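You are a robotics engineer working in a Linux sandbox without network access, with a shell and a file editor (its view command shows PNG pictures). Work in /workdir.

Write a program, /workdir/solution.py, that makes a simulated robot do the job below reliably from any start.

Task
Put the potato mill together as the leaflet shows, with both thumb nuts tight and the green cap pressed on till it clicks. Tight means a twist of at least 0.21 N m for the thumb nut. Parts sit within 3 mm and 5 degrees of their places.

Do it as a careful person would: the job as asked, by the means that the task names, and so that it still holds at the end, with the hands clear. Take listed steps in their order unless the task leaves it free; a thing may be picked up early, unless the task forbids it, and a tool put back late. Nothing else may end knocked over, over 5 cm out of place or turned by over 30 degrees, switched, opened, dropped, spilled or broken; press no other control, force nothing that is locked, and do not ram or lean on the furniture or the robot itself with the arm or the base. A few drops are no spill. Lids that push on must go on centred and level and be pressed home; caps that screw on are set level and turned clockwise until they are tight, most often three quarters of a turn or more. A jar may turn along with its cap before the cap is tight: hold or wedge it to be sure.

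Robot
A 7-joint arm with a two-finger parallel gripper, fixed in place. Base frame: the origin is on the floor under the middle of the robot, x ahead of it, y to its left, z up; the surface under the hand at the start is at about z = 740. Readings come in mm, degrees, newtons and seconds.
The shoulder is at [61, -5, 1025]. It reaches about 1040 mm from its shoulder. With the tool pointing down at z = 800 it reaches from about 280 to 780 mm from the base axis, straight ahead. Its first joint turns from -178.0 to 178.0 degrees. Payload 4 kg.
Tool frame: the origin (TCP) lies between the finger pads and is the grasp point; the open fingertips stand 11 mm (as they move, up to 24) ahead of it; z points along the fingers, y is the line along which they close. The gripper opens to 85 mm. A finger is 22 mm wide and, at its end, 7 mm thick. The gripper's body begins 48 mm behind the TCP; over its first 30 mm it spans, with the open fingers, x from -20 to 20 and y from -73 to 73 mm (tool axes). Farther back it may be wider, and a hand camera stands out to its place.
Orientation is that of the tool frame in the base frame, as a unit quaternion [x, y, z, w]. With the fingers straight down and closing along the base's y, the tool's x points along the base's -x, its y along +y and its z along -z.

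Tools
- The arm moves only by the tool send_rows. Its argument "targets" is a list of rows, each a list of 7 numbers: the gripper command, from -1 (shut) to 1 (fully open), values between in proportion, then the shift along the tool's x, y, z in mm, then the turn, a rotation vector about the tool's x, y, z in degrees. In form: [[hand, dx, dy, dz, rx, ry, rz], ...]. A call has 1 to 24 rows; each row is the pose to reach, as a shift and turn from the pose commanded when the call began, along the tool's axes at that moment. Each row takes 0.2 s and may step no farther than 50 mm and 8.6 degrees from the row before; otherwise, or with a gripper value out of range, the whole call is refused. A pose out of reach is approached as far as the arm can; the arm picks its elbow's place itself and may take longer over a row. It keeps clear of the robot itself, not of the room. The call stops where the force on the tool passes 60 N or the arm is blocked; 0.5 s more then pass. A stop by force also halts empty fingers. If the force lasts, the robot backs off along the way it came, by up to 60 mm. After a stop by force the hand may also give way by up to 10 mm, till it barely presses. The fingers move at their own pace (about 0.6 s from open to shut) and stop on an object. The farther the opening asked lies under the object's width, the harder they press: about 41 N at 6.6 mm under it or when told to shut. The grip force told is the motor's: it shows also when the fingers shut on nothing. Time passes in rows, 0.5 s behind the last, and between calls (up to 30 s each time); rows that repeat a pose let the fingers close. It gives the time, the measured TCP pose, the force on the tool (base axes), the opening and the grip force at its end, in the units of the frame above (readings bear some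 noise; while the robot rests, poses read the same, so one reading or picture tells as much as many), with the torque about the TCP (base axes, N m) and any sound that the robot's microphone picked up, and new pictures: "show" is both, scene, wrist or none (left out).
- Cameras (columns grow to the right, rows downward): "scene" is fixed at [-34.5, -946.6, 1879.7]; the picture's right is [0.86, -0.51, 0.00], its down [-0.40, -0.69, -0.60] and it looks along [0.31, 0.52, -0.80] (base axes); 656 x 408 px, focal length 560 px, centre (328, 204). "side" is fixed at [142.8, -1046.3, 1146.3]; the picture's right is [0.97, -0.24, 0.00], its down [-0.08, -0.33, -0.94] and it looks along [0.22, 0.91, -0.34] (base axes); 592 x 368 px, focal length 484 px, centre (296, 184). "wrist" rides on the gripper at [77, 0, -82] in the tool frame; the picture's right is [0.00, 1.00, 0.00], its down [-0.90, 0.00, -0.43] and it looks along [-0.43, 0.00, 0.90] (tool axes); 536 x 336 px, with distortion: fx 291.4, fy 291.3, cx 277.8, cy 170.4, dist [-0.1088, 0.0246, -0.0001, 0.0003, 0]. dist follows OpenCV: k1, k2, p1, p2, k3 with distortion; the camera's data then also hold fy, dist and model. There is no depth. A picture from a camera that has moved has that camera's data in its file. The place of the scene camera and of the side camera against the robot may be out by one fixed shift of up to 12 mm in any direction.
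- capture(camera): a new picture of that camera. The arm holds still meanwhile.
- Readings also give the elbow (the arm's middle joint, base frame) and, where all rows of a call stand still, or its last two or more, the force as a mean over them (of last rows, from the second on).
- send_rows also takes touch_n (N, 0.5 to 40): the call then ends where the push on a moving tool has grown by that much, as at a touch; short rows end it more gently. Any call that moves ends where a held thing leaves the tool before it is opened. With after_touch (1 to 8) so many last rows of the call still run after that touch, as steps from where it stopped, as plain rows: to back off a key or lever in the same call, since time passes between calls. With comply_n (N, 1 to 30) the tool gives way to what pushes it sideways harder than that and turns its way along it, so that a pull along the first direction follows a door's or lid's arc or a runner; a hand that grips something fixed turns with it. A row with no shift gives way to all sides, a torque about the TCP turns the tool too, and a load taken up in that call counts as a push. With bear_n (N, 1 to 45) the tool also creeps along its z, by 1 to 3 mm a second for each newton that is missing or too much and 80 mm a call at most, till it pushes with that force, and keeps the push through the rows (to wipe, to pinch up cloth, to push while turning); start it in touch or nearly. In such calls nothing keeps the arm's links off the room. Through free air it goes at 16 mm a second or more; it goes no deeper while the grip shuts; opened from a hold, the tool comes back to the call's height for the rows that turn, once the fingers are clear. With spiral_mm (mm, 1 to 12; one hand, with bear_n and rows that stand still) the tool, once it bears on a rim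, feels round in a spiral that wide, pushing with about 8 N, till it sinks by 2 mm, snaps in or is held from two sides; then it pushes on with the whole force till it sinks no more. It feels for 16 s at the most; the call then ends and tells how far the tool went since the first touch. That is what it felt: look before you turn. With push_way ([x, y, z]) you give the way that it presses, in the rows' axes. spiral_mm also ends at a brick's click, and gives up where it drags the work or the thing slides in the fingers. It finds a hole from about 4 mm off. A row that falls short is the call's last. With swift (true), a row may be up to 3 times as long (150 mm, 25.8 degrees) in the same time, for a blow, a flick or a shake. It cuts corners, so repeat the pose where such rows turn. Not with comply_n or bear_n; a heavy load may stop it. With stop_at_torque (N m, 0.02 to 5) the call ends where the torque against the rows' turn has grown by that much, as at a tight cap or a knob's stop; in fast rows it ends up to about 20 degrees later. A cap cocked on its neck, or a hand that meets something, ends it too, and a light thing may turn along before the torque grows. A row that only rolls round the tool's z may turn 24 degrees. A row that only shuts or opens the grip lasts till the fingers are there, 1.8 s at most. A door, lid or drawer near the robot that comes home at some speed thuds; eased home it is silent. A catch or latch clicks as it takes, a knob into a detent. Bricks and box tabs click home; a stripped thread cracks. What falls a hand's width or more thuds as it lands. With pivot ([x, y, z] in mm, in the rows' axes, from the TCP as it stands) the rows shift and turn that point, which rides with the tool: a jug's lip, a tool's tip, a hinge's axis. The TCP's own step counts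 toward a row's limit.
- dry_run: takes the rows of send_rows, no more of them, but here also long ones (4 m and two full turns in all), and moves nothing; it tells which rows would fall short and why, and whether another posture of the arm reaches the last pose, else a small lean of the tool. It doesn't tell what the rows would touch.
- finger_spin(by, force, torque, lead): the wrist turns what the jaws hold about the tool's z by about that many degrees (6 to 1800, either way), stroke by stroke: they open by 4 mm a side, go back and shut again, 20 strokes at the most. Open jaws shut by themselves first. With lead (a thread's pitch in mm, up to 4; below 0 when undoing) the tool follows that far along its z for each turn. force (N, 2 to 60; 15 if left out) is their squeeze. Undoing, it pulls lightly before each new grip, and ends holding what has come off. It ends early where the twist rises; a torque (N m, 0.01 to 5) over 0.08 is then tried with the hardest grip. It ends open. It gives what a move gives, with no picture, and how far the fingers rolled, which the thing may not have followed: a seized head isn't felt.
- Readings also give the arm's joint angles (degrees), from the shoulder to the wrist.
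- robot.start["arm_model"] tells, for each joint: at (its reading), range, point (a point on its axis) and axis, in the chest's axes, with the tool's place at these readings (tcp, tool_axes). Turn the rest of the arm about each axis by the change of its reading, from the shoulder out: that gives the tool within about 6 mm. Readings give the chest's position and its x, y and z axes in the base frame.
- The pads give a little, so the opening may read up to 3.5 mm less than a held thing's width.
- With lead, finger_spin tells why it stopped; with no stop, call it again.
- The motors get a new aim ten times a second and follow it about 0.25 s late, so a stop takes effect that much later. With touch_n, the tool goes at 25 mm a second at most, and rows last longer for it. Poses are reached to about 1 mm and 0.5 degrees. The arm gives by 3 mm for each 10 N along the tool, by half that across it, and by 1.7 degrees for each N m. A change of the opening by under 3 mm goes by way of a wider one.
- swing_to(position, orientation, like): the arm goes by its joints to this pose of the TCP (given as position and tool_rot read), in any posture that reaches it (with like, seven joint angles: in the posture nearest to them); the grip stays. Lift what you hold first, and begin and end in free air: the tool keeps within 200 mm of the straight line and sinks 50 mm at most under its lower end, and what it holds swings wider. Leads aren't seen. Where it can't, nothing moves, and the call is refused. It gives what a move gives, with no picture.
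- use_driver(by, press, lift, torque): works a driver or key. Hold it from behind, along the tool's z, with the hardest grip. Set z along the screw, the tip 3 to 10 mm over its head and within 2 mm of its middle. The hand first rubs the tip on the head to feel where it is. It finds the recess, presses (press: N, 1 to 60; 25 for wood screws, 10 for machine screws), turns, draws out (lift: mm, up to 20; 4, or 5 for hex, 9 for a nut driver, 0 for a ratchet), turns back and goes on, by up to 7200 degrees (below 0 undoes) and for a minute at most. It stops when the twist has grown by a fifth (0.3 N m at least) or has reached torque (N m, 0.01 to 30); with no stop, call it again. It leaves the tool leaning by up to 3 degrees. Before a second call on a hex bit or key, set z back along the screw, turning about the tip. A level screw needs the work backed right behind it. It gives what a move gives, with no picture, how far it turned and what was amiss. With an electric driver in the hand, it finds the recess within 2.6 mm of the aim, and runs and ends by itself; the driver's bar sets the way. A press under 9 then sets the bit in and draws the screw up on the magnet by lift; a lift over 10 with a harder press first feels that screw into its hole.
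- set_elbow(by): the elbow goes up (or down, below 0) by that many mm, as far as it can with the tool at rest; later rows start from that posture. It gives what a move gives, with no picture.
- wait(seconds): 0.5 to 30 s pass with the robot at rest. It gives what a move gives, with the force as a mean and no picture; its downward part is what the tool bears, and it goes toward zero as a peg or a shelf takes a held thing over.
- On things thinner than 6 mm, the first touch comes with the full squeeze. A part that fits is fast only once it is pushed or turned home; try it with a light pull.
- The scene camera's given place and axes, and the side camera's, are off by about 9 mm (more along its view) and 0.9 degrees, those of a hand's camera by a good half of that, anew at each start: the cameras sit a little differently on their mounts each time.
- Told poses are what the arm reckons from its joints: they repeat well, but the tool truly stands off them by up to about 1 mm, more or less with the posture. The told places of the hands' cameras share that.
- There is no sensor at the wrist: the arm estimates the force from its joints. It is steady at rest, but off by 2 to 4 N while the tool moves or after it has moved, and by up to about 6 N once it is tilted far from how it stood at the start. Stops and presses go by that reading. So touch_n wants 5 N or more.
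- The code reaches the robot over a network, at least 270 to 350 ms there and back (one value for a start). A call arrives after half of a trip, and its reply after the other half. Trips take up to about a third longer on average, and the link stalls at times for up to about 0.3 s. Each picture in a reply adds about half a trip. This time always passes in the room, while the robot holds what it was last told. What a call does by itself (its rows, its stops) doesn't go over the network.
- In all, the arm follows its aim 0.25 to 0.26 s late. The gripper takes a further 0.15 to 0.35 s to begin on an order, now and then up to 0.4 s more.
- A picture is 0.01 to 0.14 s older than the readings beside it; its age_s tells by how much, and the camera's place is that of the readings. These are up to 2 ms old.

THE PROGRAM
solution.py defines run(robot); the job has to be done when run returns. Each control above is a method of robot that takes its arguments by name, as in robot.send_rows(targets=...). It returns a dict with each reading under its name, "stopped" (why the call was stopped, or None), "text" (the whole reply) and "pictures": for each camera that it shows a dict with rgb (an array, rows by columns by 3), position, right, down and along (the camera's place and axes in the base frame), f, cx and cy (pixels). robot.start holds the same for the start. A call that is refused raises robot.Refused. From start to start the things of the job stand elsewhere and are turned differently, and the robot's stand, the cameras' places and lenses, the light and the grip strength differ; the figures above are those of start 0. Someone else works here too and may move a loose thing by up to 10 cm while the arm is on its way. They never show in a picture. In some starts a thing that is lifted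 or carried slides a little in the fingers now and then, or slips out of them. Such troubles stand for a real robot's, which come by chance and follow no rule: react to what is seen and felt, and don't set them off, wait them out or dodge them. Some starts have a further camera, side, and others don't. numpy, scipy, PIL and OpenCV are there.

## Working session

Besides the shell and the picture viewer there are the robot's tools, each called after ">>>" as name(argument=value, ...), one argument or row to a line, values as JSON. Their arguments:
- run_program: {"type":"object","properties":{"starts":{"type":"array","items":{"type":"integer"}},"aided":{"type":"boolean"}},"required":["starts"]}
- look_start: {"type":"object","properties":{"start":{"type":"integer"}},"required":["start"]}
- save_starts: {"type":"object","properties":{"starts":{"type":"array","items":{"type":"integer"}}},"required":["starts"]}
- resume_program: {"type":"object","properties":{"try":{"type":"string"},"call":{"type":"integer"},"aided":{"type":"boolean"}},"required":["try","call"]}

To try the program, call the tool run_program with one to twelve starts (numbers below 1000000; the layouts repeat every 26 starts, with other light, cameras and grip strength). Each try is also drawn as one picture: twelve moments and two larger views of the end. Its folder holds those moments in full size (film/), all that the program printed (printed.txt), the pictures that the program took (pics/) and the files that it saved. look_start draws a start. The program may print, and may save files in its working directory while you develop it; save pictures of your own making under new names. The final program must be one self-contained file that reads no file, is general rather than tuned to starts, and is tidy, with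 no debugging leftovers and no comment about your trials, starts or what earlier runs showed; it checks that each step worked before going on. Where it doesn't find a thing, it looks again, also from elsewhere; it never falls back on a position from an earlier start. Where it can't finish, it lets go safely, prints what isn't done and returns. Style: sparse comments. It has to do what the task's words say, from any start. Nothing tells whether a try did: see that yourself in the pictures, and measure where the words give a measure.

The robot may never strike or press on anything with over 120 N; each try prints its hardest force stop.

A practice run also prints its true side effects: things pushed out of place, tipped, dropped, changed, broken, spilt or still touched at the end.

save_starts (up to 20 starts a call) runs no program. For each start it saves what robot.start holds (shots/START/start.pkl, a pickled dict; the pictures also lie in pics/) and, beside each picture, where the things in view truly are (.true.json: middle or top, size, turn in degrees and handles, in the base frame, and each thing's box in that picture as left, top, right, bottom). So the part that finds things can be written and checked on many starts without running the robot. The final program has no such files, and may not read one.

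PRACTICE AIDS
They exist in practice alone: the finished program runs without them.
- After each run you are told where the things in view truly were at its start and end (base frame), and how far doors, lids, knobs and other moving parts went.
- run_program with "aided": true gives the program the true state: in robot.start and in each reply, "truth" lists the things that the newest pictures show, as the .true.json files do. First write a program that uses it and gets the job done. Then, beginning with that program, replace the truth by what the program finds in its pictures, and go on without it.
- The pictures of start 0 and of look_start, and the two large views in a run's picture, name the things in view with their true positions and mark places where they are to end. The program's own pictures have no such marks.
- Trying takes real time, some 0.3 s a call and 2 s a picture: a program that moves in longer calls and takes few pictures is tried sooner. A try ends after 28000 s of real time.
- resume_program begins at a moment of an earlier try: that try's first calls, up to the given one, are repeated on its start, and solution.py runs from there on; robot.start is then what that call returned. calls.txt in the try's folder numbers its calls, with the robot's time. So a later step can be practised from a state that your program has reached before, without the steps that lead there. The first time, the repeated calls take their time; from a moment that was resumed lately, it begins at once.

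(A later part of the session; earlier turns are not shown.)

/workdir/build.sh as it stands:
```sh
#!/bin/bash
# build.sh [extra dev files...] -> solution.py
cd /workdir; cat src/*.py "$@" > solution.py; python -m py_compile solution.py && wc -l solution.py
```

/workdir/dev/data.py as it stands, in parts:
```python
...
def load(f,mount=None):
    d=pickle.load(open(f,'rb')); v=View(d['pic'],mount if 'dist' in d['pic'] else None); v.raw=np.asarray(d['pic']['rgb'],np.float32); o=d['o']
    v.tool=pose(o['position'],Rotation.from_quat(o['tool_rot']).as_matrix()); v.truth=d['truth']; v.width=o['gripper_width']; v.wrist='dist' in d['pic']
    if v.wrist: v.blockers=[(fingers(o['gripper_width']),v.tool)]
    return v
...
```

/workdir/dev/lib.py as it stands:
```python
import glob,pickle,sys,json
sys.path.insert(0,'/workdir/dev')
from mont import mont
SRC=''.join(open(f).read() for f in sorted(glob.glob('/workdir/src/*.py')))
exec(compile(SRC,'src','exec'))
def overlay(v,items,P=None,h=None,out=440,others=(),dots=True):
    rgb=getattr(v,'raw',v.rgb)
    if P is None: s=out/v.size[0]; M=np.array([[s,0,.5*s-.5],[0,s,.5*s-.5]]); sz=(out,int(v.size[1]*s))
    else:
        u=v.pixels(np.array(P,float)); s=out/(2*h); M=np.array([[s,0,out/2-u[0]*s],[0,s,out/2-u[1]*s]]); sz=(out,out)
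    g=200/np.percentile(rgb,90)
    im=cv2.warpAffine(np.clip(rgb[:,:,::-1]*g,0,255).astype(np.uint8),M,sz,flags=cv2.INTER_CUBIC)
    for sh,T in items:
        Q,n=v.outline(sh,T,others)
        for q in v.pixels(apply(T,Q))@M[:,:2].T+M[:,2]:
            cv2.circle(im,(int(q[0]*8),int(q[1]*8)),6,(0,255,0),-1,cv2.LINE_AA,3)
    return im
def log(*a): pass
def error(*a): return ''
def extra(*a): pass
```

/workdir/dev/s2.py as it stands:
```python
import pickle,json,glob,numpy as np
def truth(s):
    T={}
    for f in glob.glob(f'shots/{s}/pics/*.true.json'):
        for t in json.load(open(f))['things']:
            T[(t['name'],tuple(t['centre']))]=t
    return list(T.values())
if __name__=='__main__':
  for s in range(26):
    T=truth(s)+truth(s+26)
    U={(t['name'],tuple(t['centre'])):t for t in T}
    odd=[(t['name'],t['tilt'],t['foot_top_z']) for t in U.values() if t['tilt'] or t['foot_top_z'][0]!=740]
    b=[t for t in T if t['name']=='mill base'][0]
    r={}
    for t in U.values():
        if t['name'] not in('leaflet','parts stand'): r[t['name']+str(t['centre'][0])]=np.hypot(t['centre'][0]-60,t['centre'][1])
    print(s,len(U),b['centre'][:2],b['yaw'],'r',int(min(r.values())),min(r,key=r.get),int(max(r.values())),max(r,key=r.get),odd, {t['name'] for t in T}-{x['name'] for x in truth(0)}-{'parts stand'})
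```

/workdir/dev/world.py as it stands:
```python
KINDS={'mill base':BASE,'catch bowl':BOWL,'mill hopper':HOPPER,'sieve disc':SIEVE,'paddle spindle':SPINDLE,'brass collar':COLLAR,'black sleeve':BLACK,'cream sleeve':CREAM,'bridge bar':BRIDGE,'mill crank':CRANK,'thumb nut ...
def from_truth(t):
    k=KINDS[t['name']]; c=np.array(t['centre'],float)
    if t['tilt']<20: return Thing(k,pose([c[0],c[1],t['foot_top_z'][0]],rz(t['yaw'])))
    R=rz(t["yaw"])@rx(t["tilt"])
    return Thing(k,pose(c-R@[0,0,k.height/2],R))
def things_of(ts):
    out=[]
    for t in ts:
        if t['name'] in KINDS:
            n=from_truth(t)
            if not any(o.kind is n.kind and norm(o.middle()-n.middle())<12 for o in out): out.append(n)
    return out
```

```bash
cd /workdir; sed -n 1,330p src/g_job.py
```

```text
# ---------------------------------------------------------------- knowing the table

# Kinds in the order in which they are looked for, the plainest first.
WAVES = [[BASE], [LEAFLET], [STAND], [BRIDGE], [SIEVE], [HOPPER], [BOWL], [CAP], [NUT, NUT, COLLAR], [CREAM, CREAM],
         [BLACK, BLACK], [CRANK], [SPINDLE]]

# Camera stops round a place: bearing from straight out, distance of the aim and of the eye, height, last joint.
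OVERHEAD = [(0, 0, 0, 470, 0), (180, 80, 130, 470, 0), (90, 200, 80, 470, -90), (270, 200, 80, 470, 90)]
RING = [(45, 320, 190, 430, 0), (90, 320, 190, 430, -90), (135, 320, 190, 430, -90), (180, 150, 90, 430, -100),
        (225, 320, 190, 430, 0), (270, 320, 190, 430, 90), (315, 320, 190, 430, 90), (0, 100, 60, 430, 100)]
OUTER = [(300, 450, 240, 420, 0), (250, 450, 260, 420, 0), (200, 350, 230, 420, 90), (160, 350, 230, 420, -90),
         (110, 450, 260, 420, 0), (60, 450, 240, 420, 0)]
CLOSE = [(100, 0, 140, 350, -60), (180, 0, 100, 370, 0), (260, 0, 140, 350, 60)]


class Table:
    """Where the things are, and the looking that it takes to know."""

    def __init__(self, arm):
        self.arm, self.things, self.outline = arm, [], None

    def one(self, kind):
        return next(t for t in self.things if t.kind is kind)

    def loose(self, kind):
        return [t for t in self.things if t.kind is kind and not t.placed]

    def missing(self, waves=WAVES):
        counts = collections.Counter(k for wave in waves for k in wave)
        return list((counts - collections.Counter(t.kind for t in self.things)).elements())

    def tour(self, place, stops):
        place = np.r_[place[:2], TABLE]
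        for side, aim, eye, height, twist in stops:
            way, room = rz(bearing(place - SHOULDER) + side) @ X, Room(self.things)
            T = self.arm.viewpoint(place + aim * way, place + eye * way + height * Z, twist, room)
            if T is not None:
                self.arm.travel(T, room)
                yield self.arm.look()

    def identify(self, search, least, waves=WAVES, fallen=False, guess=None):
        for wave in waves:
            if self.missing([wave]):
                n = len(self.things)  # DEV
                search.find(self.missing([wave]), self.things, least, fallen, guess)
                for t in self.things[n:]: log('found', t.kind.name, np.array([f[:2] for f in search.found if f[2] is t][0]), error(self, t))  # DEV

    def survey(self):
        """Finds the base, then everything round it, and calibrates the hand camera on what it sees."""
        arm, scene = self.arm, self.arm.robot.start["pictures"]["scene"]
        aim = scene["position"] + np.array(scene["along"]) * (TABLE - scene["position"][2]) / scene["along"][2]
        arm.move(shifted(arm.T, max(0, TABLE + 330 - arm.T[2, 3]) * Z))
        arm.set_fingers(0)
        for view in self.tour(aim, OVERHEAD):
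            if not Search([view], aim, 420).find([BASE], self.things, 10):
                break
        else:
            raise Failed("the base was not found")
        base = self.one(BASE)
        views = [view, *self.tour(base.middle(), RING)]
        arm.mount = calibrate(views, [base], arm.mount, (12, 8, 5, 3, 2))
        self.identify(Search(views, base.middle(), 620), 10)
        level = [t for t in self.things if t.kind is not LEAFLET and t.T[2, 2] > .9995]
        arm.mount = calibrate(views, level, arm.mount, (3, 2, 1.5, 1.2))
        log('mount', arm.mount[:3, 3], turn_of(arm.mount[:3, :3]), [k.name for k in self.missing()]); np.save('mount.npy', arm.mount)  # DEV
        if self.missing():
            self.identify(Search(views + list(self.tour(base.middle(), OUTER)), base.middle(), 660), 5)
        self.outline = np.vstack([t.cloud() for t in self.things if t.kind is not LEAFLET])

    def move_mill(self, T):
        """Takes T for the base's pose; what is mounted goes along."""
        change = T @ np.linalg.inv(self.one(BASE).T)
        for t in self.things:
            if t.placed or t.kind is BASE:
                t.T = change @ t.T

    def review(self, place, stops, reach):
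        """Takes new pictures round a place and brings the things there up to date. Returns their Search."""
        self.arm.set_fingers(0)
        search, base = Search(list(self.tour(place, stops)), place, reach), self.one(BASE)
        rest = [t for t in self.things if t is not base and not t.placed]
        before = base.T
        if not search.holds(base, self.things) and not search.find([BASE], rest, 5):
            base.T = min((rest[-1].T @ S for S in HALVES), key=lambda T: norm((T - before)[:3, :3]))
        now, base.T = base.T, before
        self.move_mill(now)
        log('base now', (now - before)[:3, 3], error(self, base))  # DEV
        self.things = [t for t in self.things if t.placed or not t.kind.grips or search.holds(t, self.things)]
        return search

    def seek(self, kind, search=None):
        """Looks for a lost part in the pictures at hand, then in new ones of the whole table."""
        for stops in (None, RING, OUTER + RING[::2]):
            if stops:
                search = self.review(self.one(BASE).middle(), stops, 660)
            known = list(self.things)
            if search:
                self.identify(search, 7, WAVES[3:], fallen=True)
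            for thing in [t for t in self.things if t not in known]:
                self.inspect(thing)
            if kind not in self.missing():
                return

    def inspect(self, thing):
        """Finds a part anew in close pictures, taken from the side that the mill leaves open."""
        place = thing.middle()
        away = bearing(place - self.one(BASE).middle()) - bearing(place - SHOULDER)
        self.things = [t for t in self.things if t is not thing]
        search = self.review(place, [(away + a, 0, 150, 320, 0) for a in (-75, 0, 75)] + OVERHEAD[:1], 70)
        self.identify(search, 7, [wave for wave in WAVES if thing.kind in wave], True, thing)

    def refit(self, thing, views, leeway, reaches=(6, 4, 2.5, 1.5, 1.2), T=None, frame=np.eye(3)):
        """A thing's pose as the views show it, and how many of its edge points show and match."""
        others = thing.neighbours(self.things)
        T = fit(thing.shape, thing.T if T is None else T, views, leeway, reaches, others, frame)
        return T, sum(v.support(thing.shape, T, others) for v in views)


# ---------------------------------------------------------------- the job

class Step:
    """A part's seat on the base. It goes on over `mate`, may be let go up to `slide` above the seat,
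    and stays `proud` of it until it is driven home."""

    def __init__(self, kind, x, z, mate=BASE, slide=0, proud=0):
        self.kind, self.seat, self.mate, self.slide, self.proud = kind, pose([x, 0, z]), mate, slide, proud
        self.thing, self.done = None, False


def leaflet_steps():
    return [Step(BLACK, POST, 18, slide=48), Step(BLACK, -POST, 18, slide=48), Step(BOWL, 0, 18), Step(HOPPER, 0, 78),
            Step(SIEVE, 0, 82), Step(SPINDLE, 0, 85, SIEVE), Step(CREAM, POST, 86), Step(CREAM, -POST, 86),
            Step(COLLAR, 0, 113.3, SPINDLE), Step(BRIDGE, 0, 138), Step(NUT, POST, 150, proud=6.7),
            Step(NUT, -POST, 150, proud=6.7), Step(CRANK, 0, 154.5, SPINDLE), Step(CAP, 0, 168.5, CRANK, proud=2.5)]


# Degrees that run a nut down, and twists (N m): one that shows it to be tight, and one beyond which it is not driven.
RUN_DOWN, TIGHT, FIRM = 2250, .24, .48


class Job(Table):
    def __init__(self, robot):
        super().__init__(Arm(robot))
        self.steps, self.plan, self.held, self.tried = leaflet_steps(), None, None, []

    def goals(self, step):
        seat = self.one(BASE).T @ step.seat
        if step.mate is not BASE:
            mate = self.one(step.mate).T
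            seat[:2, 3] = apply(mate, (seat[2, 3] - mate[2, 3]) * Z)[:2]
            if step.kind is CRANK:
                seat[:3, :3] = rz(bearing(mate[:3, 0]))
        return [seat @ S for S in (HALVES if step.kind is CRANK else step.kind.turns)]

    def entry(self, step):
        """How far over its seat a part first meets what it goes on."""
        if step.kind in (BOWL, SIEVE):
            return 8
        mate = self.one(SPINDLE if step.kind in (BRIDGE, CAP) else step.mate)
        return mate.T[2, 3] + mate.kind.height - self.one(BASE).T[2, 3] - step.seat[2, 3]

    def hover(self, step):
        """How far over its seat a part is held for a look."""
        return max(self.entry(step), BASE.height - 30 * (step.mate is SIEVE) - step.seat[2, 3]) + 22

    def route(self, step, thing, room, shunned, spots, depth):
        """The cost of getting a part to its seat with up to `depth` stops on the table, and the moves for it."""
        plan = plan_transfer(thing, self.goals(step), self.hover(step), room, step.slide, shunned)
        best = (plan.cost + 25 * (thing.kind in (SPINDLE, CRANK) and not thing.upright()), [plan]) if plan else (np.inf, [])
        for spot in spots if depth and best[0] > 22 else ():
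            for first in plan_setting_down(thing, spot, room, shunned):
                if first.cost + 8 < best[0]:
                    cost, rest = self.route(step, Thing(step.kind, first.goal), room, shunned, [spot], depth - 1)
                    best = min(best, (first.cost + cost + 8, [first] + rest), key=lambda b: b[0])
            if best[0] < 45:
                break
        return best

    def choose(self, step, shunned):
        """The moves that bring the handiest part of a step's kind to its seat; none if there is no way."""
        rooms = {t: Room(self.things, t) for t in self.loose(step.kind)}
        for depth in range(4):
            routes = [self.route(step, t, room, shunned, depth and room.free_spots(step.kind, self.outline), depth)
                      for t, room in rooms.items()]
            cost, moves = min(routes, key=lambda b: b[0])
            if cost < (np.inf if depth else 22):
                return moves
        return []

    def plan_aside(self, thing, planned=()):
        """The best move that takes a part to a free spot, clear also of the planned things."""
        spots = Room([*self.things, *planned], thing).free_spots(thing.kind, self.outline)
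        plans = [p for spot in spots for p in plan_setting_down(thing, spot, Room(self.things, thing))]
        return min(plans, key=lambda p: p.cost, default=None)

    def plan_clearing(self, step):
        """A move that takes a part away before the growing mill walls it in, if one is needed."""
        base, index = self.one(BASE), self.steps.index(step)
        mill = [Thing(s.kind, base.T @ s.seat) for s in self.steps[:index]]
        later = [t for t in self.things if t.kind in [s.kind for s in self.steps[index:]] or not t.kind.grips]
        for thing in self.loose(step.kind):
            if norm((thing.middle() - base.middle())[:2]) < 250 and thing.upright():
                cost = hemmed(thing, later + mill)
                plan = cost > 24 and self.plan_aside(thing, mill)
                if plan and plan.cost < cost - 10:
                    return plan

    def plan_freeing(self, kind, shunned):
        """A move that takes away a neighbour, if all parts of a kind are hemmed in and that helps."""
        cost, thing = min(((hemmed(t, self.things, shunned), t) for t in self.loose(kind)), key=lambda c: c[0])
        others = [t for t in self.things if t.kind.grips and not t.placed and t is not thing]
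        for other in sorted(others, key=lambda t: norm(t.cloud() - thing.middle(), axis=1).min())[:3 * (cost > 32)]:
            if hemmed(thing, [t for t in self.things if t is not other]) < min(cost - 15, 45):
                plan = self.plan_aside(other)
                if plan and plan.cost < cost - 15:
                    return plan

    def pick(self):
        arm, thing, grip = self.arm, self.plan.thing, self.plan.grip
        thing.T = self.plan.start
        arm.set_fingers(grip.open)
        arm.travel(backed(thing.T @ grip.T, APPROACH), Room(self.things))
        seen, counts = self.refit(thing, [arm.look()], thing.leeway(4))
        moved = norm(apply(seen, grip.at) - apply(thing.T, grip.at))
        log('pick', thing.kind.name, 'lean', grip.lean, 'cost', self.plan.cost, 'support', share(counts), 'moved', moved, error(self, Thing(thing.kind, seen)))  # DEV
        if share(counts) < .45 or moved > 7:
            raise Failed("it is not where it was")
        thing.T, T = seen, seen @ grip.T
        if arm.move(backed(T, 28), 5, touch_n=14) or arm.move(T, 4, touch_n=9) and norm((arm.T - T)[:3, 3]) > 2:
            arm.move(backed(T, APPROACH), 16)
            raise Failed("the fingers met something")
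        arm.set_fingers(0)
        log('width', arm.width, grip.width)  # DEV
        if arm.width < 1.5 or not -5 < arm.width - grip.width < 4:
            self.let_go()
            raise Failed("the grip missed it")
        self.held = inv(arm.T) @ thing.T
        self.held[1, 3] -= apply(self.held, grip.at)[1]
        arm.loaded, arm.gripped = True, arm.width
        low = thing.cloud()[:, 2].min()
        top = max(t.cloud()[:, 2].max() for t in self.things if t.placed or t.kind is BASE)
        arm.move(shifted(arm.T, max(35, (low > TABLE + 60) * (top + 12 - low)) * Z), 9)

    def let_go(self):
        self.arm.set_fingers(self.plan.grip.open)
        self.arm.move(backed(self.arm.T, 20), 8)
        self.arm.move(backed(self.arm.T, APPROACH - 20), 16)

    def check_grip(self, view):
        """Finds where the part sits in the fingers now; returns the share of its edges that show there."""
        thing, tool = self.plan.thing, self.arm.T
        thing.T, across = tool @ self.held, tool[:3, 1]
        ahead, pivot = unit(np.cross(Z, across)), apply(thing.T, self.plan.grip.at)
        down, sag = np.cross(ahead, across), 1 if thing.kind in (BOWL, HOPPER) else .3
        frame, leeway = np.c_[ahead, across, down], [.3 * sag + .15, .7, .4, sag, .25, sag]
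        field, doubt = [(view, blurred(edge_field(view), 2))], .004 if thing.kind is SPINDLE else .02
        fits = [self.refit(thing, [view], leeway, frame=frame)]

        def best():
            return max(fits, key=lambda f: share(f[1]) + .08 * (f is fits[0] and sag < 1)
                       - doubt * abs(turn_of(f[0][:3, :3] @ thing.T[:3, :3].T) @ across))

        def consider(poses, span=0):
            if span:
                poses = [T for _, T in scan(thing.shape, poses, field, np.array([down, .15 * ahead]), span, 1)[:2]]
            fits.extend(self.refit(thing, [view], leeway, (3, 2, 1.2), T, frame) for T in poses)

        if share(fits[0][1]) < .85:
            tilted = [swung(thing.T, pivot, a * across) for a in range(-24, 25, 3)]
            consider([shifted(T, 6 * down) for T in tilted], 10)
            consider([shifted(thing.T, d * down) for d in range(2, 15, 2)])
            if thing.kind is SPINDLE:
                consider(tilted[4:13])
            if thing.kind is BRIDGE:
                consider([thing.T @ pose(R=rz(a)) for a in np.arange(-15, 16, 1.5)], 6)
            if thing.kind in (BOWL, HOPPER):
                consider([swung(T, pivot, a * ahead) for T in tilted for a in (-3, -1.5, 1.5, 3)], 5)
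                for T in (thing.T, best()[0]):
                    consider([swung(T, pivot, a * ahead + b * across) for a in range(-3, 4) for b in range(-2, 3)], 3)
        if thing.kind is HOPPER:
            consider([best()[0] @ pose(R=rz(a)) for a in np.arange(-9, 10, .75)], 1)
        T, counts = best()
        log('in hand', share(fits[0][1]), share(counts), 'shift', (inv(tool) @ T - self.held)[:3, 3], 'turn', turn_of((inv(tool) @ T @ inv(self.held))[:3, :3]), error(self, Thing(thing.kind, T)))  # DEV
        if share(counts) > .3:
            thing.T, self.held = T, inv(tool) @ T
        return share(counts)

    def carry(self, T):
        thing = self.plan.thing
        self.arm.travel(T, Room(self.things, thing), Thing(thing.kind, self.held))

    def lay(self, goal):
        """Sets the held part down on the table."""
        arm = self.arm
        self.carry(shifted(goal @ inv(self.held), 35 * Z))
        self.check_grip(arm.look())
        T = goal @ inv(self.held)
        if not arm.move(shifted(T, 8 * Z), 5, touch_n=10):
            arm.move(shifted(T, -Z), 1.5, touch_n=8)
        self.plan.thing.T = goal
        self.let_go()

    def locate(self, mate, views):
        """Like `refit`, for a part of the mill that something is about to go on."""
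        leeway = {BASE: [2, 2, .7, .15, .15, 1], SIEVE: [1, 1, 0, 0, 0, 0], SPINDLE: [1, 1, 0, .7, .7, 4],
                  CRANK: [1, 1, .1, 2, 2, 3]}[mate.kind]
        fits = [self.refit(mate, views, leeway)]
        if mate.kind is CRANK:
            level = pose(mate.T[:3, 3], rz(bearing(mate.T[:3, 0])))
            poses = [level @ pose(R=rz(yaw) @ ry(sag)) for yaw in range(-6, 7, 2) for sag in (0, 2, 4)]
            ranked = scan(mate.shape, poses, [(v, blurred(edge_field(v), 1.5)) for v in views], np.array([X, Y]), 4, .5)
            fits += [self.refit(mate, views, leeway, (2.5, 1.5, 1.2), T) for _, T in ranked[:3]]
        return max(fits, key=lambda f: share(f[1]))

    def aim(self, step, goal, views):
        """Takes a picture of the held part over its place; returns the goal, made exact."""
        views.append(self.arm.look())
        if self.check_grip(views[-1]) <= .3:
            raise Failed("it does not show in the fingers")
        mate, thing = self.one(step.mate), self.plan.thing
        views[-1].blockers.append((thing.shape, thing.T))
        T, counts = self.locate(mate, views)
        log('mate', counts, (T - mate.T)[:3, 3], turn_of(T[:3, :3] @ mate.T[:3, :3].T), error(self, Thing(mate.kind, T)))  # DEV
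        if counts[0] > 60 and share(counts) < .45:
            raise Failed("its place is not where it was")
        if counts[0] > 25 and step.mate is BASE:
            self.move_mill(T)
        elif counts[0] > 25:
```

```bash
cd /workdir; sed -n 331,620p src/g_job.py; cat dev/hook.py dev/run_dev.py
```

```text
            mate.T = T
        goal = min(self.goals(step), key=lambda G: norm(G - goal))
        release = shifted(goal @ inv(self.held), self.plan.release * Z)
        if posture(release) is None or Room(self.things, thing).gap(release, self.arm.width) < -1:
            raise Failed("it has slid too far in the fingers")
        return goal

    def lower(self, T, rise, end):
        """Feels the part on from `rise` to `end` over the tool pose T."""
        self.arm.move(shifted(T, (rise + 4) * Z), 4)
        stages = [(rise - 7, 1.6, 10), (end + 6, 5, 18), (end, 2, 12)] if rise > end + 10 else [(end, 1.4, 9)]
        for height, step, touch in stages:
            if self.arm.T[2, 3] - T[2, 3] > height + 1 and self.arm.move(shifted(T, height * Z), step, touch_n=touch):
                break

    def put(self, step):
        arm, goal, views = self.arm, self.plan.goal, []
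        rise, hover = self.entry(step), self.hover(step)
        over = shifted(goal @ inv(self.held), hover * Z)
        ahead = unit(over[:3, 0] * [1, 1, 0])
        asides = [-22 * ahead] if step.kind.shape.radius < 40 else [30 * over[:3, 1]] * (step.kind is CRANK)
        self.carry(next((P for P in (shifted(over, d) for d in asides) if posture(P) is not None), over))
        goal = self.aim(step, goal, views)
        if rise + 30 < hover or step.kind is CRANK:
            arm.move(shifted(goal @ inv(self.held), hover * Z), 12)
        end, slack = max(self.plan.release, step.proud), {CAP: 1.8, NUT: 2.7}.get(step.kind, np.clip(rise / 2.5, 3.2, 4.5))
        one_hole = step.kind not in (HOPPER, BRIDGE) and not self.plan.release
        for nudge, feel in ((0, False), (0, True), (1.3, True), (-1.3, True)):
            arm.move(shifted(goal @ inv(self.held), (rise + 12) * Z), 12)
            goal = self.aim(step, goal, views)
            tried = nudged(goal, np.r_[nudge * ahead, 0, 0, 2 * nudge * (step.kind is CRANK)])
            tried = shifted(tried, astray(step))  # DEV
            T = tried @ inv(self.held)
            self.lower(T, rise, end)
            log('down left', arm.T[2, 3] - T[2, 3] - end, 'rise', rise, (arm.T - T)[:2, 3], arm.reply['force'])  # DEV
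            if feel and one_hole and arm.T[2, 3] - T[2, 3] > end + slack:
                self.press(9, spiral_mm=4)
                log('felt', arm.T[2, 3] - T[2, 3] - end, (arm.T - T)[:2, 3], arm.reply['force'])  # DEV
            if arm.T[2, 3] - T[2, 3] < end + slack:
                break
            arm.move(shifted(arm.T, (goal[2, 3] + rise + 12 - (arm.T @ self.held)[2, 3]) * Z), 6)
        else:
            arm.move(shifted(arm.T, (hover - rise - 12) * Z), 12)
            raise Failed("it does not go on")
        thing = self.plan.thing
        thing.T = shifted(goal, np.r_[(arm.T - T)[:2, 3] / 2, step.proud])
        self.let_go()
        if step.kind is CAP:
            self.click(thing)
        elif not self.shows_seated(thing):
            raise Failed("it does not show in its place")
        thing.placed, step.thing = True, thing

    @staticmethod
    def play(thing, rise=0):
        """The leeway of a part in its seat."""
        tilt = 2 * (thing.kind is CRANK)
        return [1, 1, rise, tilt, tilt, 2 * (thing.kind.turns is not ROUND)]

    def shows_seated(self, thing):
        T, counts = self.refit(thing, [self.arm.look()], self.play(thing), (4.5, 3, 2, 1.2))
        log('placed', share(counts), (T - thing.T)[:3, 3], error(self, Thing(thing.kind, T)))  # DEV
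        if share(counts) < .42 or norm((T - thing.T)[:3, 3]) > 3.5:
            return False
        if thing.kind in (SIEVE, SPINDLE):
            thing.T = T
        return True

    def recover(self, step, baffled):
        """After trouble: puts back what is held, and finds out where the part and the mill are now.

        `step` is given if the part was on its way to its seat, where it may have ended up after all.
        """
        arm, thing = self.arm, self.plan.thing
        spot = thing.middle() if self.held is None else arm.T[:3, 3]
        if arm.loaded:
            try:
                self.lay(self.plan.start)
                self.review(spot, CLOSE, 260)
                return
            except Failed:
                if arm.loaded:
                    raise
                spot = arm.T[:3, 3]
        off = np.full(3, np.inf) if step is None or self.held is None else (arm.T @ self.held - self.plan.goal)[:3, 3]
        if norm(off[:2]) < 15:
            arm.set_fingers(self.plan.grip.open)
            arm.move(shifted(arm.T, max(0, self.hover(step) - off[2]) * Z), 8)
        self.things = [t for t in self.things if t is not thing]
        search = self.review(spot, CLOSE, 260)
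        if not (norm(off[:2]) < 80 and self.find_on_mill(step, thing, search)):
            self.seek(thing.kind, None if baffled else search)

    def find_on_mill(self, step, thing, search):
        """Looks for a part in its seat, then on the way down to it."""
        goal = min(self.goals(step), key=lambda G: norm(G - self.plan.goal))
        thing.T = seat = shifted(goal, step.proud * Z)
        views = [v for v in search.views if v.inside(v.pixels(thing.middle()))]
        if not views:
            return False
        thing.T = self.refit(thing, views, self.play(thing, 1), (2.5, 1.5, 1.2))[0]
        log('seated?', (thing.T - seat)[:3, 3], share(search.judge(thing, views, self.things)))  # DEV
        if share(search.judge(thing, views, self.things)) > .6 and norm((thing.T - seat)[:3, 3]) < 3:
            thing.placed, step.thing = True, thing
        else:
            evidence, support, thing = search.perched(step.kind, goal, self.entry(step), self.things)
            log('perched?', evidence, support, thing and error(self, thing))  # DEV
            if evidence < 10 or support < .72 - min(.07, evidence / 1000):
                return False
        self.things.append(thing)
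        return True

    def mount(self, step):
        shunned, doubted = [], False
        for _ in range(12):
            if not self.loose(step.kind):
                self.seek(step.kind)
            if not self.loose(step.kind):
                raise Failed("it was not found")
            freeing = self.plan_freeing(step.kind, shunned)
            moves = [freeing] if freeing else self.choose(step, shunned)
            if not moves and doubted:
                raise Failed("no grip was found for it")
            if not moves:
                shunned, doubted = [], True
                for thing in self.loose(step.kind):
                    self.inspect(thing)
                continue
            log('plan', [(m.thing.kind.name, round(m.grip.lean), round(m.cost)) for m in moves], moves[0].release)  # DEV
            self.attempt(moves[0], shunned, step if len(moves) == 1 and not freeing else None)
            if step.thing:
                return
        raise Failed("it would not go into its place")

    def attempt(self, plan, shunned, step=None):
        """Carries out a move, to the step's seat if one is given and else to the table."""
        self.plan, self.held = plan, None
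        try:
            self.pick()
            if step:
                self.put(step)
            else:
                self.lay(plan.goal)
        except Failed as why:
            print(f"{plan.thing.kind.name}: {why}")
            log('TROUBLE', why)  # DEV
            if self.held is None or self.arm.loaded and plan.grip in self.tried:
                shunned.append(plan.start @ plan.grip.T)
            self.tried.append(plan.grip)
            self.recover(step, self.held is None and len(shunned) > 2)

    def clear_site(self):
        for step in self.steps[2:]:
            for _ in range(3):
                plan = self.plan_clearing(step)
                if plan is None:
                    break
                log('clearing', step.kind.name, plan.cost, plan.goal[:3, 3])  # DEV
                self.attempt(plan, [])

    def press(self, force, **options):
        self.arm.send([self.arm.T] * 8, bear_n=force, push_way=(-self.arm.T[2, :3]).tolist(), **options)

    def clicked(self):
        return max(map(self.arm.heard.rfind, ("snap", "click"))) > self.arm.heard.rfind("pop")

    def click(self, cap):
        """Presses the cap with the shut fingertips unless it has clicked already."""
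        arm = self.arm
        for force in (20, 30, 44):
            if self.clicked():
                return
            tips = [cap.T @ S @ Grip(CAP.height * Z, 0, 0, lean).T for S in ROUND for lean in LEANS[:3]]
            T = min(tips, key=lambda T: strain(T) + 10 * (1 + T[2, 2]) ** .5)
            arm.set_fingers(0)
            arm.travel(shifted(T, 25 * Z), Room(self.things))
            if arm.move(shifted(T, -6 * Z), 2.5, touch_n=8):
                self.press(force)
            arm.move(shifted(arm.T, 60 * Z), 10)
        if not self.clicked():
            raise Failed("it did not click")

    def rewind(self, grip, path):
        self.arm.set_fingers(grip.open)
        self.arm.send(path[min(range(len(path)), key=lambda i: norm((path[i] - self.arm.T)[:3, :3]))::-1])

    def wind(self, grip, path, degrees):
        """Runs a nut down by strokes along the path, in a soft grip that slips once it is home."""
        for _ in range(int(degrees / norm(turn_of(path[0][:3, :3].T @ path[-1][:3, :3]))) + 1):
            if self.arm.send(path + path[::-1], path[0], [grip.width - 3] * len(path) + [grip.open] * len(path)):
                self.rewind(grip, path)

    def wrench(self, grip, path, torque):
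        """One slow stroke in the hardest grip; returns whether the nut took that torque."""
        self.arm.set_fingers(0)
        rows = [T for A, B in zip(path, path[1:]) for T in steps(A, B, 20, 4.1)]
        stopped = self.arm.send(rows[:22], path[0], stop_at_torque=torque)
        log('wrench', torque, (stopped or '')[:30], self.arm.reply['wrist_torque'][2], self.arm.reply['gripper_force'])  # DEV
        self.rewind(grip, path)
        return "torque" in (stopped or "")

    def snug(self, grip, path):
        """Tightens a nut that is home. A weak grip slips before FIRM, yet each of its strokes gains a little."""
        taken = 0
        for _ in range(14):
            taken += self.wrench(grip, path, FIRM)
            if taken == 3:
                return True
        return sum(self.wrench(grip, path, TIGHT) for _ in range(4)) >= 2

    def drive(self, grip, path, degrees):
        """Comes down on a nut, runs it home and tightens it; returns whether it took the torque."""
        arm, middle = self.arm, 0 if grip.lean else max(0, len(path) - 6) // 2
        if arm.move(shifted(path[0], 5 * Z), 5, touch_n=10):
            return False
        arm.move(path[0], 2, touch_n=10)
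        self.wind(grip, path, degrees)
        arm.send(path[:middle + 1], path[0])
        return self.snug(grip, path[middle:])

    def tighten(self, step):
        arm, nut = self.arm, step.thing
        nut.T = self.goals(step)[0]
        grip, path = plan_stroke(nut, Room(self.things, nut))
        log('stroke', grip.lean, len(path), posture(path[0]), posture(path[-1]))  # DEV
        for degrees in (RUN_DOWN, 700, RUN_DOWN, 700):
            arm.set_fingers(grip.open)
            arm.travel(backed(path[0], 45), Room(self.things))
            try:
                tight = self.drive(grip, path, degrees)
            except Failed as why:
                print(f"{NUT.name}: {why}")
                log('TROUBLE', why)  # DEV
                tight = False
                arm.set_fingers(grip.open)
            arm.move(backed(arm.T, APPROACH), 12)
            if self.shows_seated(nut) and tight:
                return
        raise Failed("it is not tight on the bridge")

    def perform(self, step):
        log('=====', step.kind.name, self.arm.robot.n, dump(self))  # DEV
        self.arm.heard = ""
        self.mount(step)
        if step.kind is NUT:
            self.tighten(step)
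        if step.kind is CAP:
            self.click(step.thing)
        step.done = True

    def withdraw(self):
        """Sets down what is still held, and takes the hand up and away."""
        arm = self.arm
        if arm.loaded:
            try:
                self.lay(self.plan.start)
            except Failed:
                if arm.loaded:
                    arm.move(shifted(arm.T, (TABLE - arm.T[2, 3]) * Z), 5, touch_n=8)
                    self.let_go()
        elif arm.width > arm.asked + 1:
            arm.set_fingers(arm.width + 10)
        arm.move(shifted(arm.T, max(0, TABLE + 310 - arm.T[2, 3]) * Z), 20)


def run(robot):
    job = Job(robot)
    try:
        job.survey()
        job.clear_site()
        for step in job.steps:
            job.perform(step)
        print("The mill is put together: both nuts are tight and the cap has clicked.")
    except Exception as why:
        left = [step.kind.name for step in job.steps if not step.done]
        print(f"Stopped at the {left[0]}: {why}. Not done: {', '.join(left)}.")
    try:
        job.withdraw()
    except Failed as why:
        print(f"The hand could not be taken clear: {why}")


# ---- development hooks
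import pickle, time, os
_log=open('log.txt','a',buffering=1)
def log(*a):
    print(*[np.round(x,2).tolist() if isinstance(x,(np.ndarray,float)) else x for x in a],file=_log)
class Spy:
    def __init__(s,r):
        s.r=r; s.start=r.start; s.Refused=r.Refused; s.n=0; s.truth=list(r.start.get('truth',[])); s.last=r.start; s.shots=0; s.t0=time.time()
    def __getattr__(s,name):
        def call(**k):
            s.n+=1
            try: o=getattr(s.r,name)(**k)
            except s.Refused as e:
                log(f'  #{s.n} {name} REFUSED',str(e)[:200]); raise
            if 'truth' in o and o.get('pictures'):
                s.truth=o['truth']+[t for t in s.truth if s.n<45 and not any(t['name']==u['name'] and t['centre']==u['centre'] for u in o['truth'])]
            if name=='capture':
                p=o['pictures'][k['camera']]
                p=dict(p,rgb=np.asarray(p['rgb'],np.uint8)); pickle.dump(dict(pic=p,o={a:b for a,b in s.last.items() if a not in('pictures','truth','text')},truth=o.get('truth')),open(f'p{s.n:04d}.pkl','wb'))
                log(f'  #{s.n} capture',k['camera'])
            elif name!='dry_run':
                s.last=o
                extra=[l for l in o['text'].split('\n') if not l.startswith(('time_s','position','tool_rot','force','wrist_t','gripper_','joint a','elbow','chest','mean f','joints allow','stopped in'))]
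                kk={a:b for a,b in k.items() if a not in('targets','show','position','orientation','like')}
                if 'targets' in k: kk['n']=len(k['targets']); kk['to']=np.round(k['targets'][-1],1).tolist()
                log(f'  #{s.n} {name}',kk,'t',round(o['time_s'],1),'p',np.round(o['position'],1).tolist(),'F',np.round(o['force'],0).astype(int).tolist(),'w',o['gripper_width'],'q',np.round(o['joint angles']).astype(int).tolist(),o['stopped'] or '',' | '.join(extra)[:400])
            return o
        return call
def error(job,thing):
    c=[t for t in job.arm.robot.truth if KINDS.get(t['name']) is thing.kind]
    if not c: return ''
    m=apply(thing.T,thing.kind.height/2*Z) if thing.kind not in (LEAFLET,CRANK) else thing.middle(); t=min(c,key=lambda t:norm(m-t['centre']))
    return f"TRUE-est {np.round(t['centre']-m,1).tolist()} c {[int(x) for x in t['centre']]} yaw {t['yaw']}/{bearing(thing.T[:3,0]):.0f} tilt {t['tilt']}/{angle(thing.T[:3,2],Z):.1f}"
def dump(job):
    a=job.arm
    pickle.dump(dict(things=[(t.kind.name,t.T,t.placed) for t in job.things],steps=[job.things.index(s.thing) for s in job.steps if s.thing],outline=job.outline,mount=a.mount,bias=a.bias,hand=a.asked,t=a.reply['time_s'],p=a.reply['position']),open(f'state{a.robot.n:04d}.pkl','wb'))
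    return round(a.reply['time_s'])
def restore(job):
    import glob
    a=job.arm; S=[(pickle.load(open(f,'rb')),f) for f in glob.glob(f'/workdir/runs/*_start{START}/state*.pkl')]
    s,f=min((s for s in S if 'steps' in s[0]),key=lambda s:abs(s[0]['t']-a.reply['time_s'])+norm(np.array(s[0]['p'])-a.reply['position']))
    log('restored',f); K={k.name:k for k in KINDS.values()}
    for n,T,pl in s['things']:
        job.things.append(Thing(K[n],T)); job.things[-1].placed=pl
    for st,i in zip(job.steps,s['steps']): st.thing=job.things[i]; st.done=True
    job.outline=s['outline']
    a.mount,a.bias,a.asked=s['mount'],s['bias'],s['hand']; a.note(a.reply); np.save('mount.npy',a.mount)
START=int(os.getcwd().split('start')[-1].split('_')[0])
def stress(job):
    a=job.arm; swing=a.swing; done=set(); rng=np.random.default_rng(START)
    def dropping(T):
        step=next(s for s in job.steps if not s.done)
        if a.loaded and step not in done and step.kind.name in DROP[START]:
            done.add(step); path=steps(a.T,T,40,7.5)[:21]; k=int(rng.integers(0,max(1,len(path)*2//3))); path=(path+[path[-1]]*3)[:k+3]; w=min(1,(a.width+12)/42.5-1)
            rows=[[w if k<=i<k+2 else -1,*map(float,M[:3,3]),*map(float,turn_of(M[:3,:3]))] for i,M in enumerate(inv(a.T)@path)]
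            log('DROP',step.kind.name,k,len(path)); a.loaded=False; a.note(a.robot.send_rows(targets=rows,show='none')); a.set_fingers(0); raise Failed('it slipped out of the fingers')
        swing(T)
    a.swing=dropping
def after(job):
    a=job.arm; a.robot.truth=[]; a.look()
    log('END',[(t['name'][-5:],t['centre'],t['tilt']) for t in a.robot.truth[:20] if t['name'] in('mill crank','end cap','paddle spindle','mill base')][:4])
def run(robot):
    import traceback
    robot=Spy(robot); job=Job(robot)
    if START in DROP: stress(job)
    try:
        if robot.start['time_s']>1: restore(job)
        else: job.survey(); job.clear_site()
        for step in job.steps[:LAST]:
            if not step.done:
                if START in DROP and step.kind is NUT: job.tighten=lambda step: setattr(step.thing,'T',shifted(step.thing.T,.5*Z))
                job.perform(step)
        log('DONE'); print('done'); after(job)
    except Failed as e: log('FAILED',e,robot.n,dump(job)); print('failed',e)
    except Exception: log('CRASH',traceback.format_exc()); print('crash')
    job.withdraw()
    log('real',time.time()-robot.t0,'cpu',time.process_time(),'sim',job.arm.reply['time_s'])
def astray(step):
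    if START not in ASTRAY or step.kind.name not in ASTRAY[START]: return np.zeros(3)
    a=np.random.default_rng(START+int(step.seat[2,3])).uniform(0,360); d=ASTRAY[START][step.kind.name]*rz(a)@X; log('ASTRAY',d); return d
ASTRAY={22:{'cap':4,'crank':3.5},3:{'cap':0},2:{'crank':3,'cap':2.5},9:{'crank':3.5,'cap':3}}
LAST=99
DROP={4:('cream sleeve','thumb nut','cap','crank'),7:('thumb nut','cap','crank','brass collar'),8:('spindle','sieve disc','thumb nut','cap'),15:('bowl','hopper','bridge','spindle')}
```

```bash
cd /workdir; export OMP_NUM_THREADS=1 OPENBLAS_NUM_THREADS=1; cat dev/plantest.py; cat dev/t4.py; cat dev/state.py; ls runs | tail -30
```

```text
from lay import *
odd=sys.argv[1]=='odd'
for s in map(int,sys.argv[2:]):
    W=layout(s)
    job=Job.__new__(Job); job.things=W; job.steps=leaflet_steps(); job.outline=np.vstack([t.cloud() for t in W if t.kind is not LEAFLET])
    out=[];t0=time.time(); rng=np.random.default_rng(s)
    for step in job.steps[2:]:
        p=job.plan_clearing(step)
        if p: out.append(f'CLEAR-{step.kind.name}/{p.cost:.0f}'); p.thing.T=p.goal
    for step in job.steps:
        k=step.kind; o=k.name[:4]+':'
        if not job.loose(k):
            out.append(o+'?'); t=Thing(k,job.goals(step)[0]); t.placed=True; W.append(t); continue
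        if odd and len(k.rests)>1 and k is not BOWL:
            for t in job.loose(k):
                if t.upright() and t.T[2,3]<741: t.T=k.lying(np.r_[t.middle()[:2],TABLE],rng.choice(k.rests[1:]),rng.uniform(0,360))
            o+=f'[{angle(t.T[:3,2],Z):.0f}]'
        t1=time.time()
        try:
            mv=job.choose(step,[]); t=mv[0].thing; o+='>'.join(f'{p.grip.lean:.0f}/{p.cost:.0f}' for p in mv)
        except Failed: o+='NONE'; t=job.loose(k)[0]; mv=[]
        if time.time()-t1>10: o+=f'({time.time()-t1:.0f}s)'
        t.T=job.goals(step)[0]; t.placed=True
        if len(mv)!=1 or mv[0].cost>14 or odd and '[' in o: out.append(o)
    print(s,*out,round(time.time()-t0),flush=True)
from state import *
import time
job=load_state(sorted(glob.glob('/workdir/runs/013_start24/state*.pkl'))[10])
print([(t.kind.name,t.placed) for t in job.things if not t.placed])
for kind,idx in ((NUT,10),(CAP,13),(CRANK,12)):
  step=job.steps[idx]
  for tilt in kind.rests[1:]:
    for yaw in (0,70):
      keep=list(job.things); t=job.loose(kind)[0]; job.things=[x for x in job.things if x.kind is not kind]; n=Thing(kind,kind.lying(t.middle()*[1,1,0]+TABLE*Z,tilt,yaw)); job.things.append(n)
      t0=time.time(); m=job.choose(step,[]); print(kind.name,tilt,yaw,[(round(p.grip.lean),round(p.cost)) for p in m],round(time.time()-t0,1))
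      if not m: why(n,Room(job.things,n),4)
      job.things=keep
from lay import *
def load_state(f):
    s=pickle.load(open(f,'rb')); job=Job.__new__(Job); job.steps=leaflet_steps(); K={k.name:k for k in KINDS.values()}; job.things=[]
    for n,T,pl in s['things']:
        job.things.append(Thing(K[n],T)); job.things[-1].placed=pl
    for st,i in zip(job.steps,s['steps']): st.thing=job.things[i]
    job.outline=s['outline']; return job
def last(run): return sorted(glob.glob(f'/workdir/runs/{run}/state*.pkl'))[-1]
def why(thing,room,n=8):
    kind=thing.kind; starts=[thing.T@F@S for F in kind.flips for S in kind.turns]; cl=room.near(thing.T[:3,3]); out=[]
    for g in kind.grips:
        for S in starts:
            T=S@g.T
            if T[2,2]<-.55 and abs(T[2,1])<.45:
                out.append((round(hand_gap(T,g.open,cl,APPROACH),1),round(strain(T),1),posture(backed(T,APPROACH)) is not None,posture(shifted(T,35*Z)) is not None,round(float(g.lean)),g.open,round(room.overhang(T)),round(bearing(T[:3,0]))))
    ok=[o for o in out if o[1]<99]; print(len(out),'reachable',len(ok))
    for o in sorted(ok,key=lambda o:-o[0])[:n]: print('  ',*o)
018_start5
018_start9
019_start22
020_start22
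021_start22
022_start22
023_start26
023_start27
023_start30
023_start31
023_start32
023_start33
023_start34
023_start37
023_start39
023_start41
023_start42
023_start44
024_start28
024_start29
024_start30
024_start32
024_start33
024_start35
024_start36
024_start38
024_start40
024_start43
024_start45
024_start46
```

```bash
cd /workdir/dev; export OMP_NUM_THREADS=1 OPENBLAS_NUM_THREADS=1; (timeout 550 python plantest.py no 21 22 23 24 25 0 1 2 3 > /tmp/pt.txt 2>&1 &) ; timeout 550 python t4.py; sleep 1; cat /tmp/pt.txt
```

```text
[('base', False), ('leaflet', False), ('parts stand', False), ('cap', False), ('thumb nut', False), ('thumb nut', False), ('crank', False)]
thumb nut 180 0 [(-135, 14), (-48, 27)] 4.6
thumb nut 180 70 [(-135, 15), (-48, 27)] 4.4
thumb nut 90 0 [(-48, 33)] 2.2
thumb nut 90 70 [(78, 18), (48, 16)] 2.2
cap 180 0 [(-135, 12), (-54, 29)] 8.2
cap 180 70 [(-135, 12), (-54, 29)] 8.5
cap 90 0 [(-36, 13)] 0.0
cap 90 70 [(-54, 14)] 0.2
crank 90 0 [(52, 52), (-12, 5)] 1.7
crank 90 70 [(0, 17), (-38, 34)] 1.1
crank -90 0 [(0, 2), (-52, 57)] 0.9
crank -90 70 [(0, 2), (-52, 57)] 1.1
Traceback (most recent call last):
  File "/workdir/dev/plantest.py", line 4, in <module>
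    W=layout(s)
  File "/workdir/dev/lay.py", line 9, in layout
    W=things_of(T); base=[t for t in W if t.kind is BASE][0]
                         ~~~~~~~~~~~~~~~~~~~~~~~~~~~~~~~~^^^
IndexError: list index out of range
```

```bash
cd /workdir/dev; export OMP_NUM_THREADS=1 OPENBLAS_NUM_THREADS=1; cat lay.py | head -30; ls ../shots/21 ../shots/21/pics; ls ../runs | grep -E 'start(21|47)$'; python - <<'E'
import json,glob
for f in glob.glob('/workdir/shots/21/pics/*.true.json'):
    d=json.load(open(f)); d=d if isinstance(d,list) else d.get('things',d); print(f,[t['name'] for t in d])
E
```

```text
import sys,time; sys.path.insert(0,'dev')
from lib import *
from s2 import truth
exec(open('/workdir/dev/world.py').read())
def log(*a): pass
def layout(s):
    T=truth(s)+(truth(s+26) if s<14 else [])
    for f in sorted(glob.glob(f'/workdir/runs/008_start{s}/p*.pkl')+glob.glob(f'/workdir/runs/012_start{s}/p00[0-2]*.pkl')): T+=pickle.load(open(f,'rb'))['truth'] or []
    W=things_of(T); base=[t for t in W if t.kind is BASE][0]
    if not any(t.kind is LEAFLET for t in W):
        ahead=s in (0,2,4,7,11,12); d=X if ahead else Y
        m=max((t.cloud()@d).max() for t in W if abs((t.middle()-base.middle())@np.cross(Z,d))<240)
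        p=base.T[:3,3]+(m+12+96-base.T[:3,3]@d)*d; W.append(Thing(LEAFLET,pose(p,rz(-90*ahead))))
    return W
def topmap(W,c,h=200,out=400,extra=()):
    im=np.full((out,out,3),255,np.uint8); s=out/2/h
    col={'red':(0,0,220),'green':(0,160,0),'brass':(0,170,220),'cream':(120,200,230),'wood':(60,110,160),'black':(0,0,0),'grey':(140,140,140),'paper':(230,180,120)}
    def dot(P,cc):
        for p in P: cv2.circle(im,(int(out/2+s*(p[0]-c[0])),int(out/2-s*(p[1]-c[1]))),1,cc,-1)
    dot(TRUNK,(255,0,255))
    for t in sorted(W,key=lambda t:-t.shape.radius): dot(t.cloud(),col[t.kind.tint])
    for P in extra: dot(P,(255,0,0))
    d=unit((SHOULDER-c)[:2]); cv2.arrowedLine(im,(out//2+int(150*d[0]),out//2-int(150*d[1])),(out//2+int(190*d[0]),out//2-int(190*d[1])),(255,0,255),2)
    return im
../shots/21:
pics
start.pkl

../shots/21/pics:
000_scene.json
000_scene.png
000_scene.true.json
000_side.json
000_side.png
000_side.true.json
000_wrist.json
000_wrist.png
000_wrist.true.json
018_start21
/workdir/shots/21/pics/000_wrist.true.json ['mill base', 'catch bowl', 'mill hopper', 'sieve disc', 'paddle spindle', 'brass collar', 'black sleeve', 'cream sleeve', 'black sleeve', 'cream sleeve', 'bridge bar', 'mill crank', 'thumb nut', 'thumb nut', 'end cap']
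/workdir/shots/21/pics/000_side.true.json ['mill base', 'catch bowl', 'mill hopper', 'sieve disc', 'paddle spindle', 'brass collar', 'black sleeve', 'cream sleeve', 'black sleeve', 'cream sleeve', 'bridge bar', 'mill crank', 'thumb nut', 'thumb nut', 'end cap']
/workdir/shots/21/pics/000_scene.true.json ['mill base', 'catch bowl', 'mill hopper', 'sieve disc', 'paddle spindle', 'brass collar', 'black sleeve', 'cream sleeve', 'black sleeve', 'cream sleeve', 'bridge bar', 'mill crank', 'thumb nut', 'thumb nut', 'end cap']
```

```bash
cd /workdir; export OMP_NUM_THREADS=1 OPENBLAS_NUM_THREADS=1; (timeout 500 python dev/plantest.py no 21 22 23 24 25 0 1 2 3 > /tmp/pt.txt 2>&1 &) ; timeout 500 python dev/plantest.py no 4 5 6 7 8 9 10 11 12 13 2>&1; sleep 20; cat /tmp/pt.txt
```

```text
4 12
5 CLEAR-cap/2 15
6 12
7 5
8 7
9 CLEAR-brass collar/3 8
10 blac:-90/11>-45/17(12s) spin:-114/22>-51/15>0/0(60s) 77
11 crea:66/7>45/23>0/3(34s) 41
12 13
13 CLEAR-cream sleeve/2 12
21 13
22 7
23 CLEAR-cap/2 crea:90/8>45/35 22
24 7
25 CLEAR-cream sleeve/2 15
0 13
1 6
2 spin:102/18>-51/32 crea:24/14 9
3 7
```

```bash
cd /workdir; cp -r src src_025; ./build.sh dev/hook.py dev/world.py dev/run_dev.py
```

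```text
1843 solution.py
```

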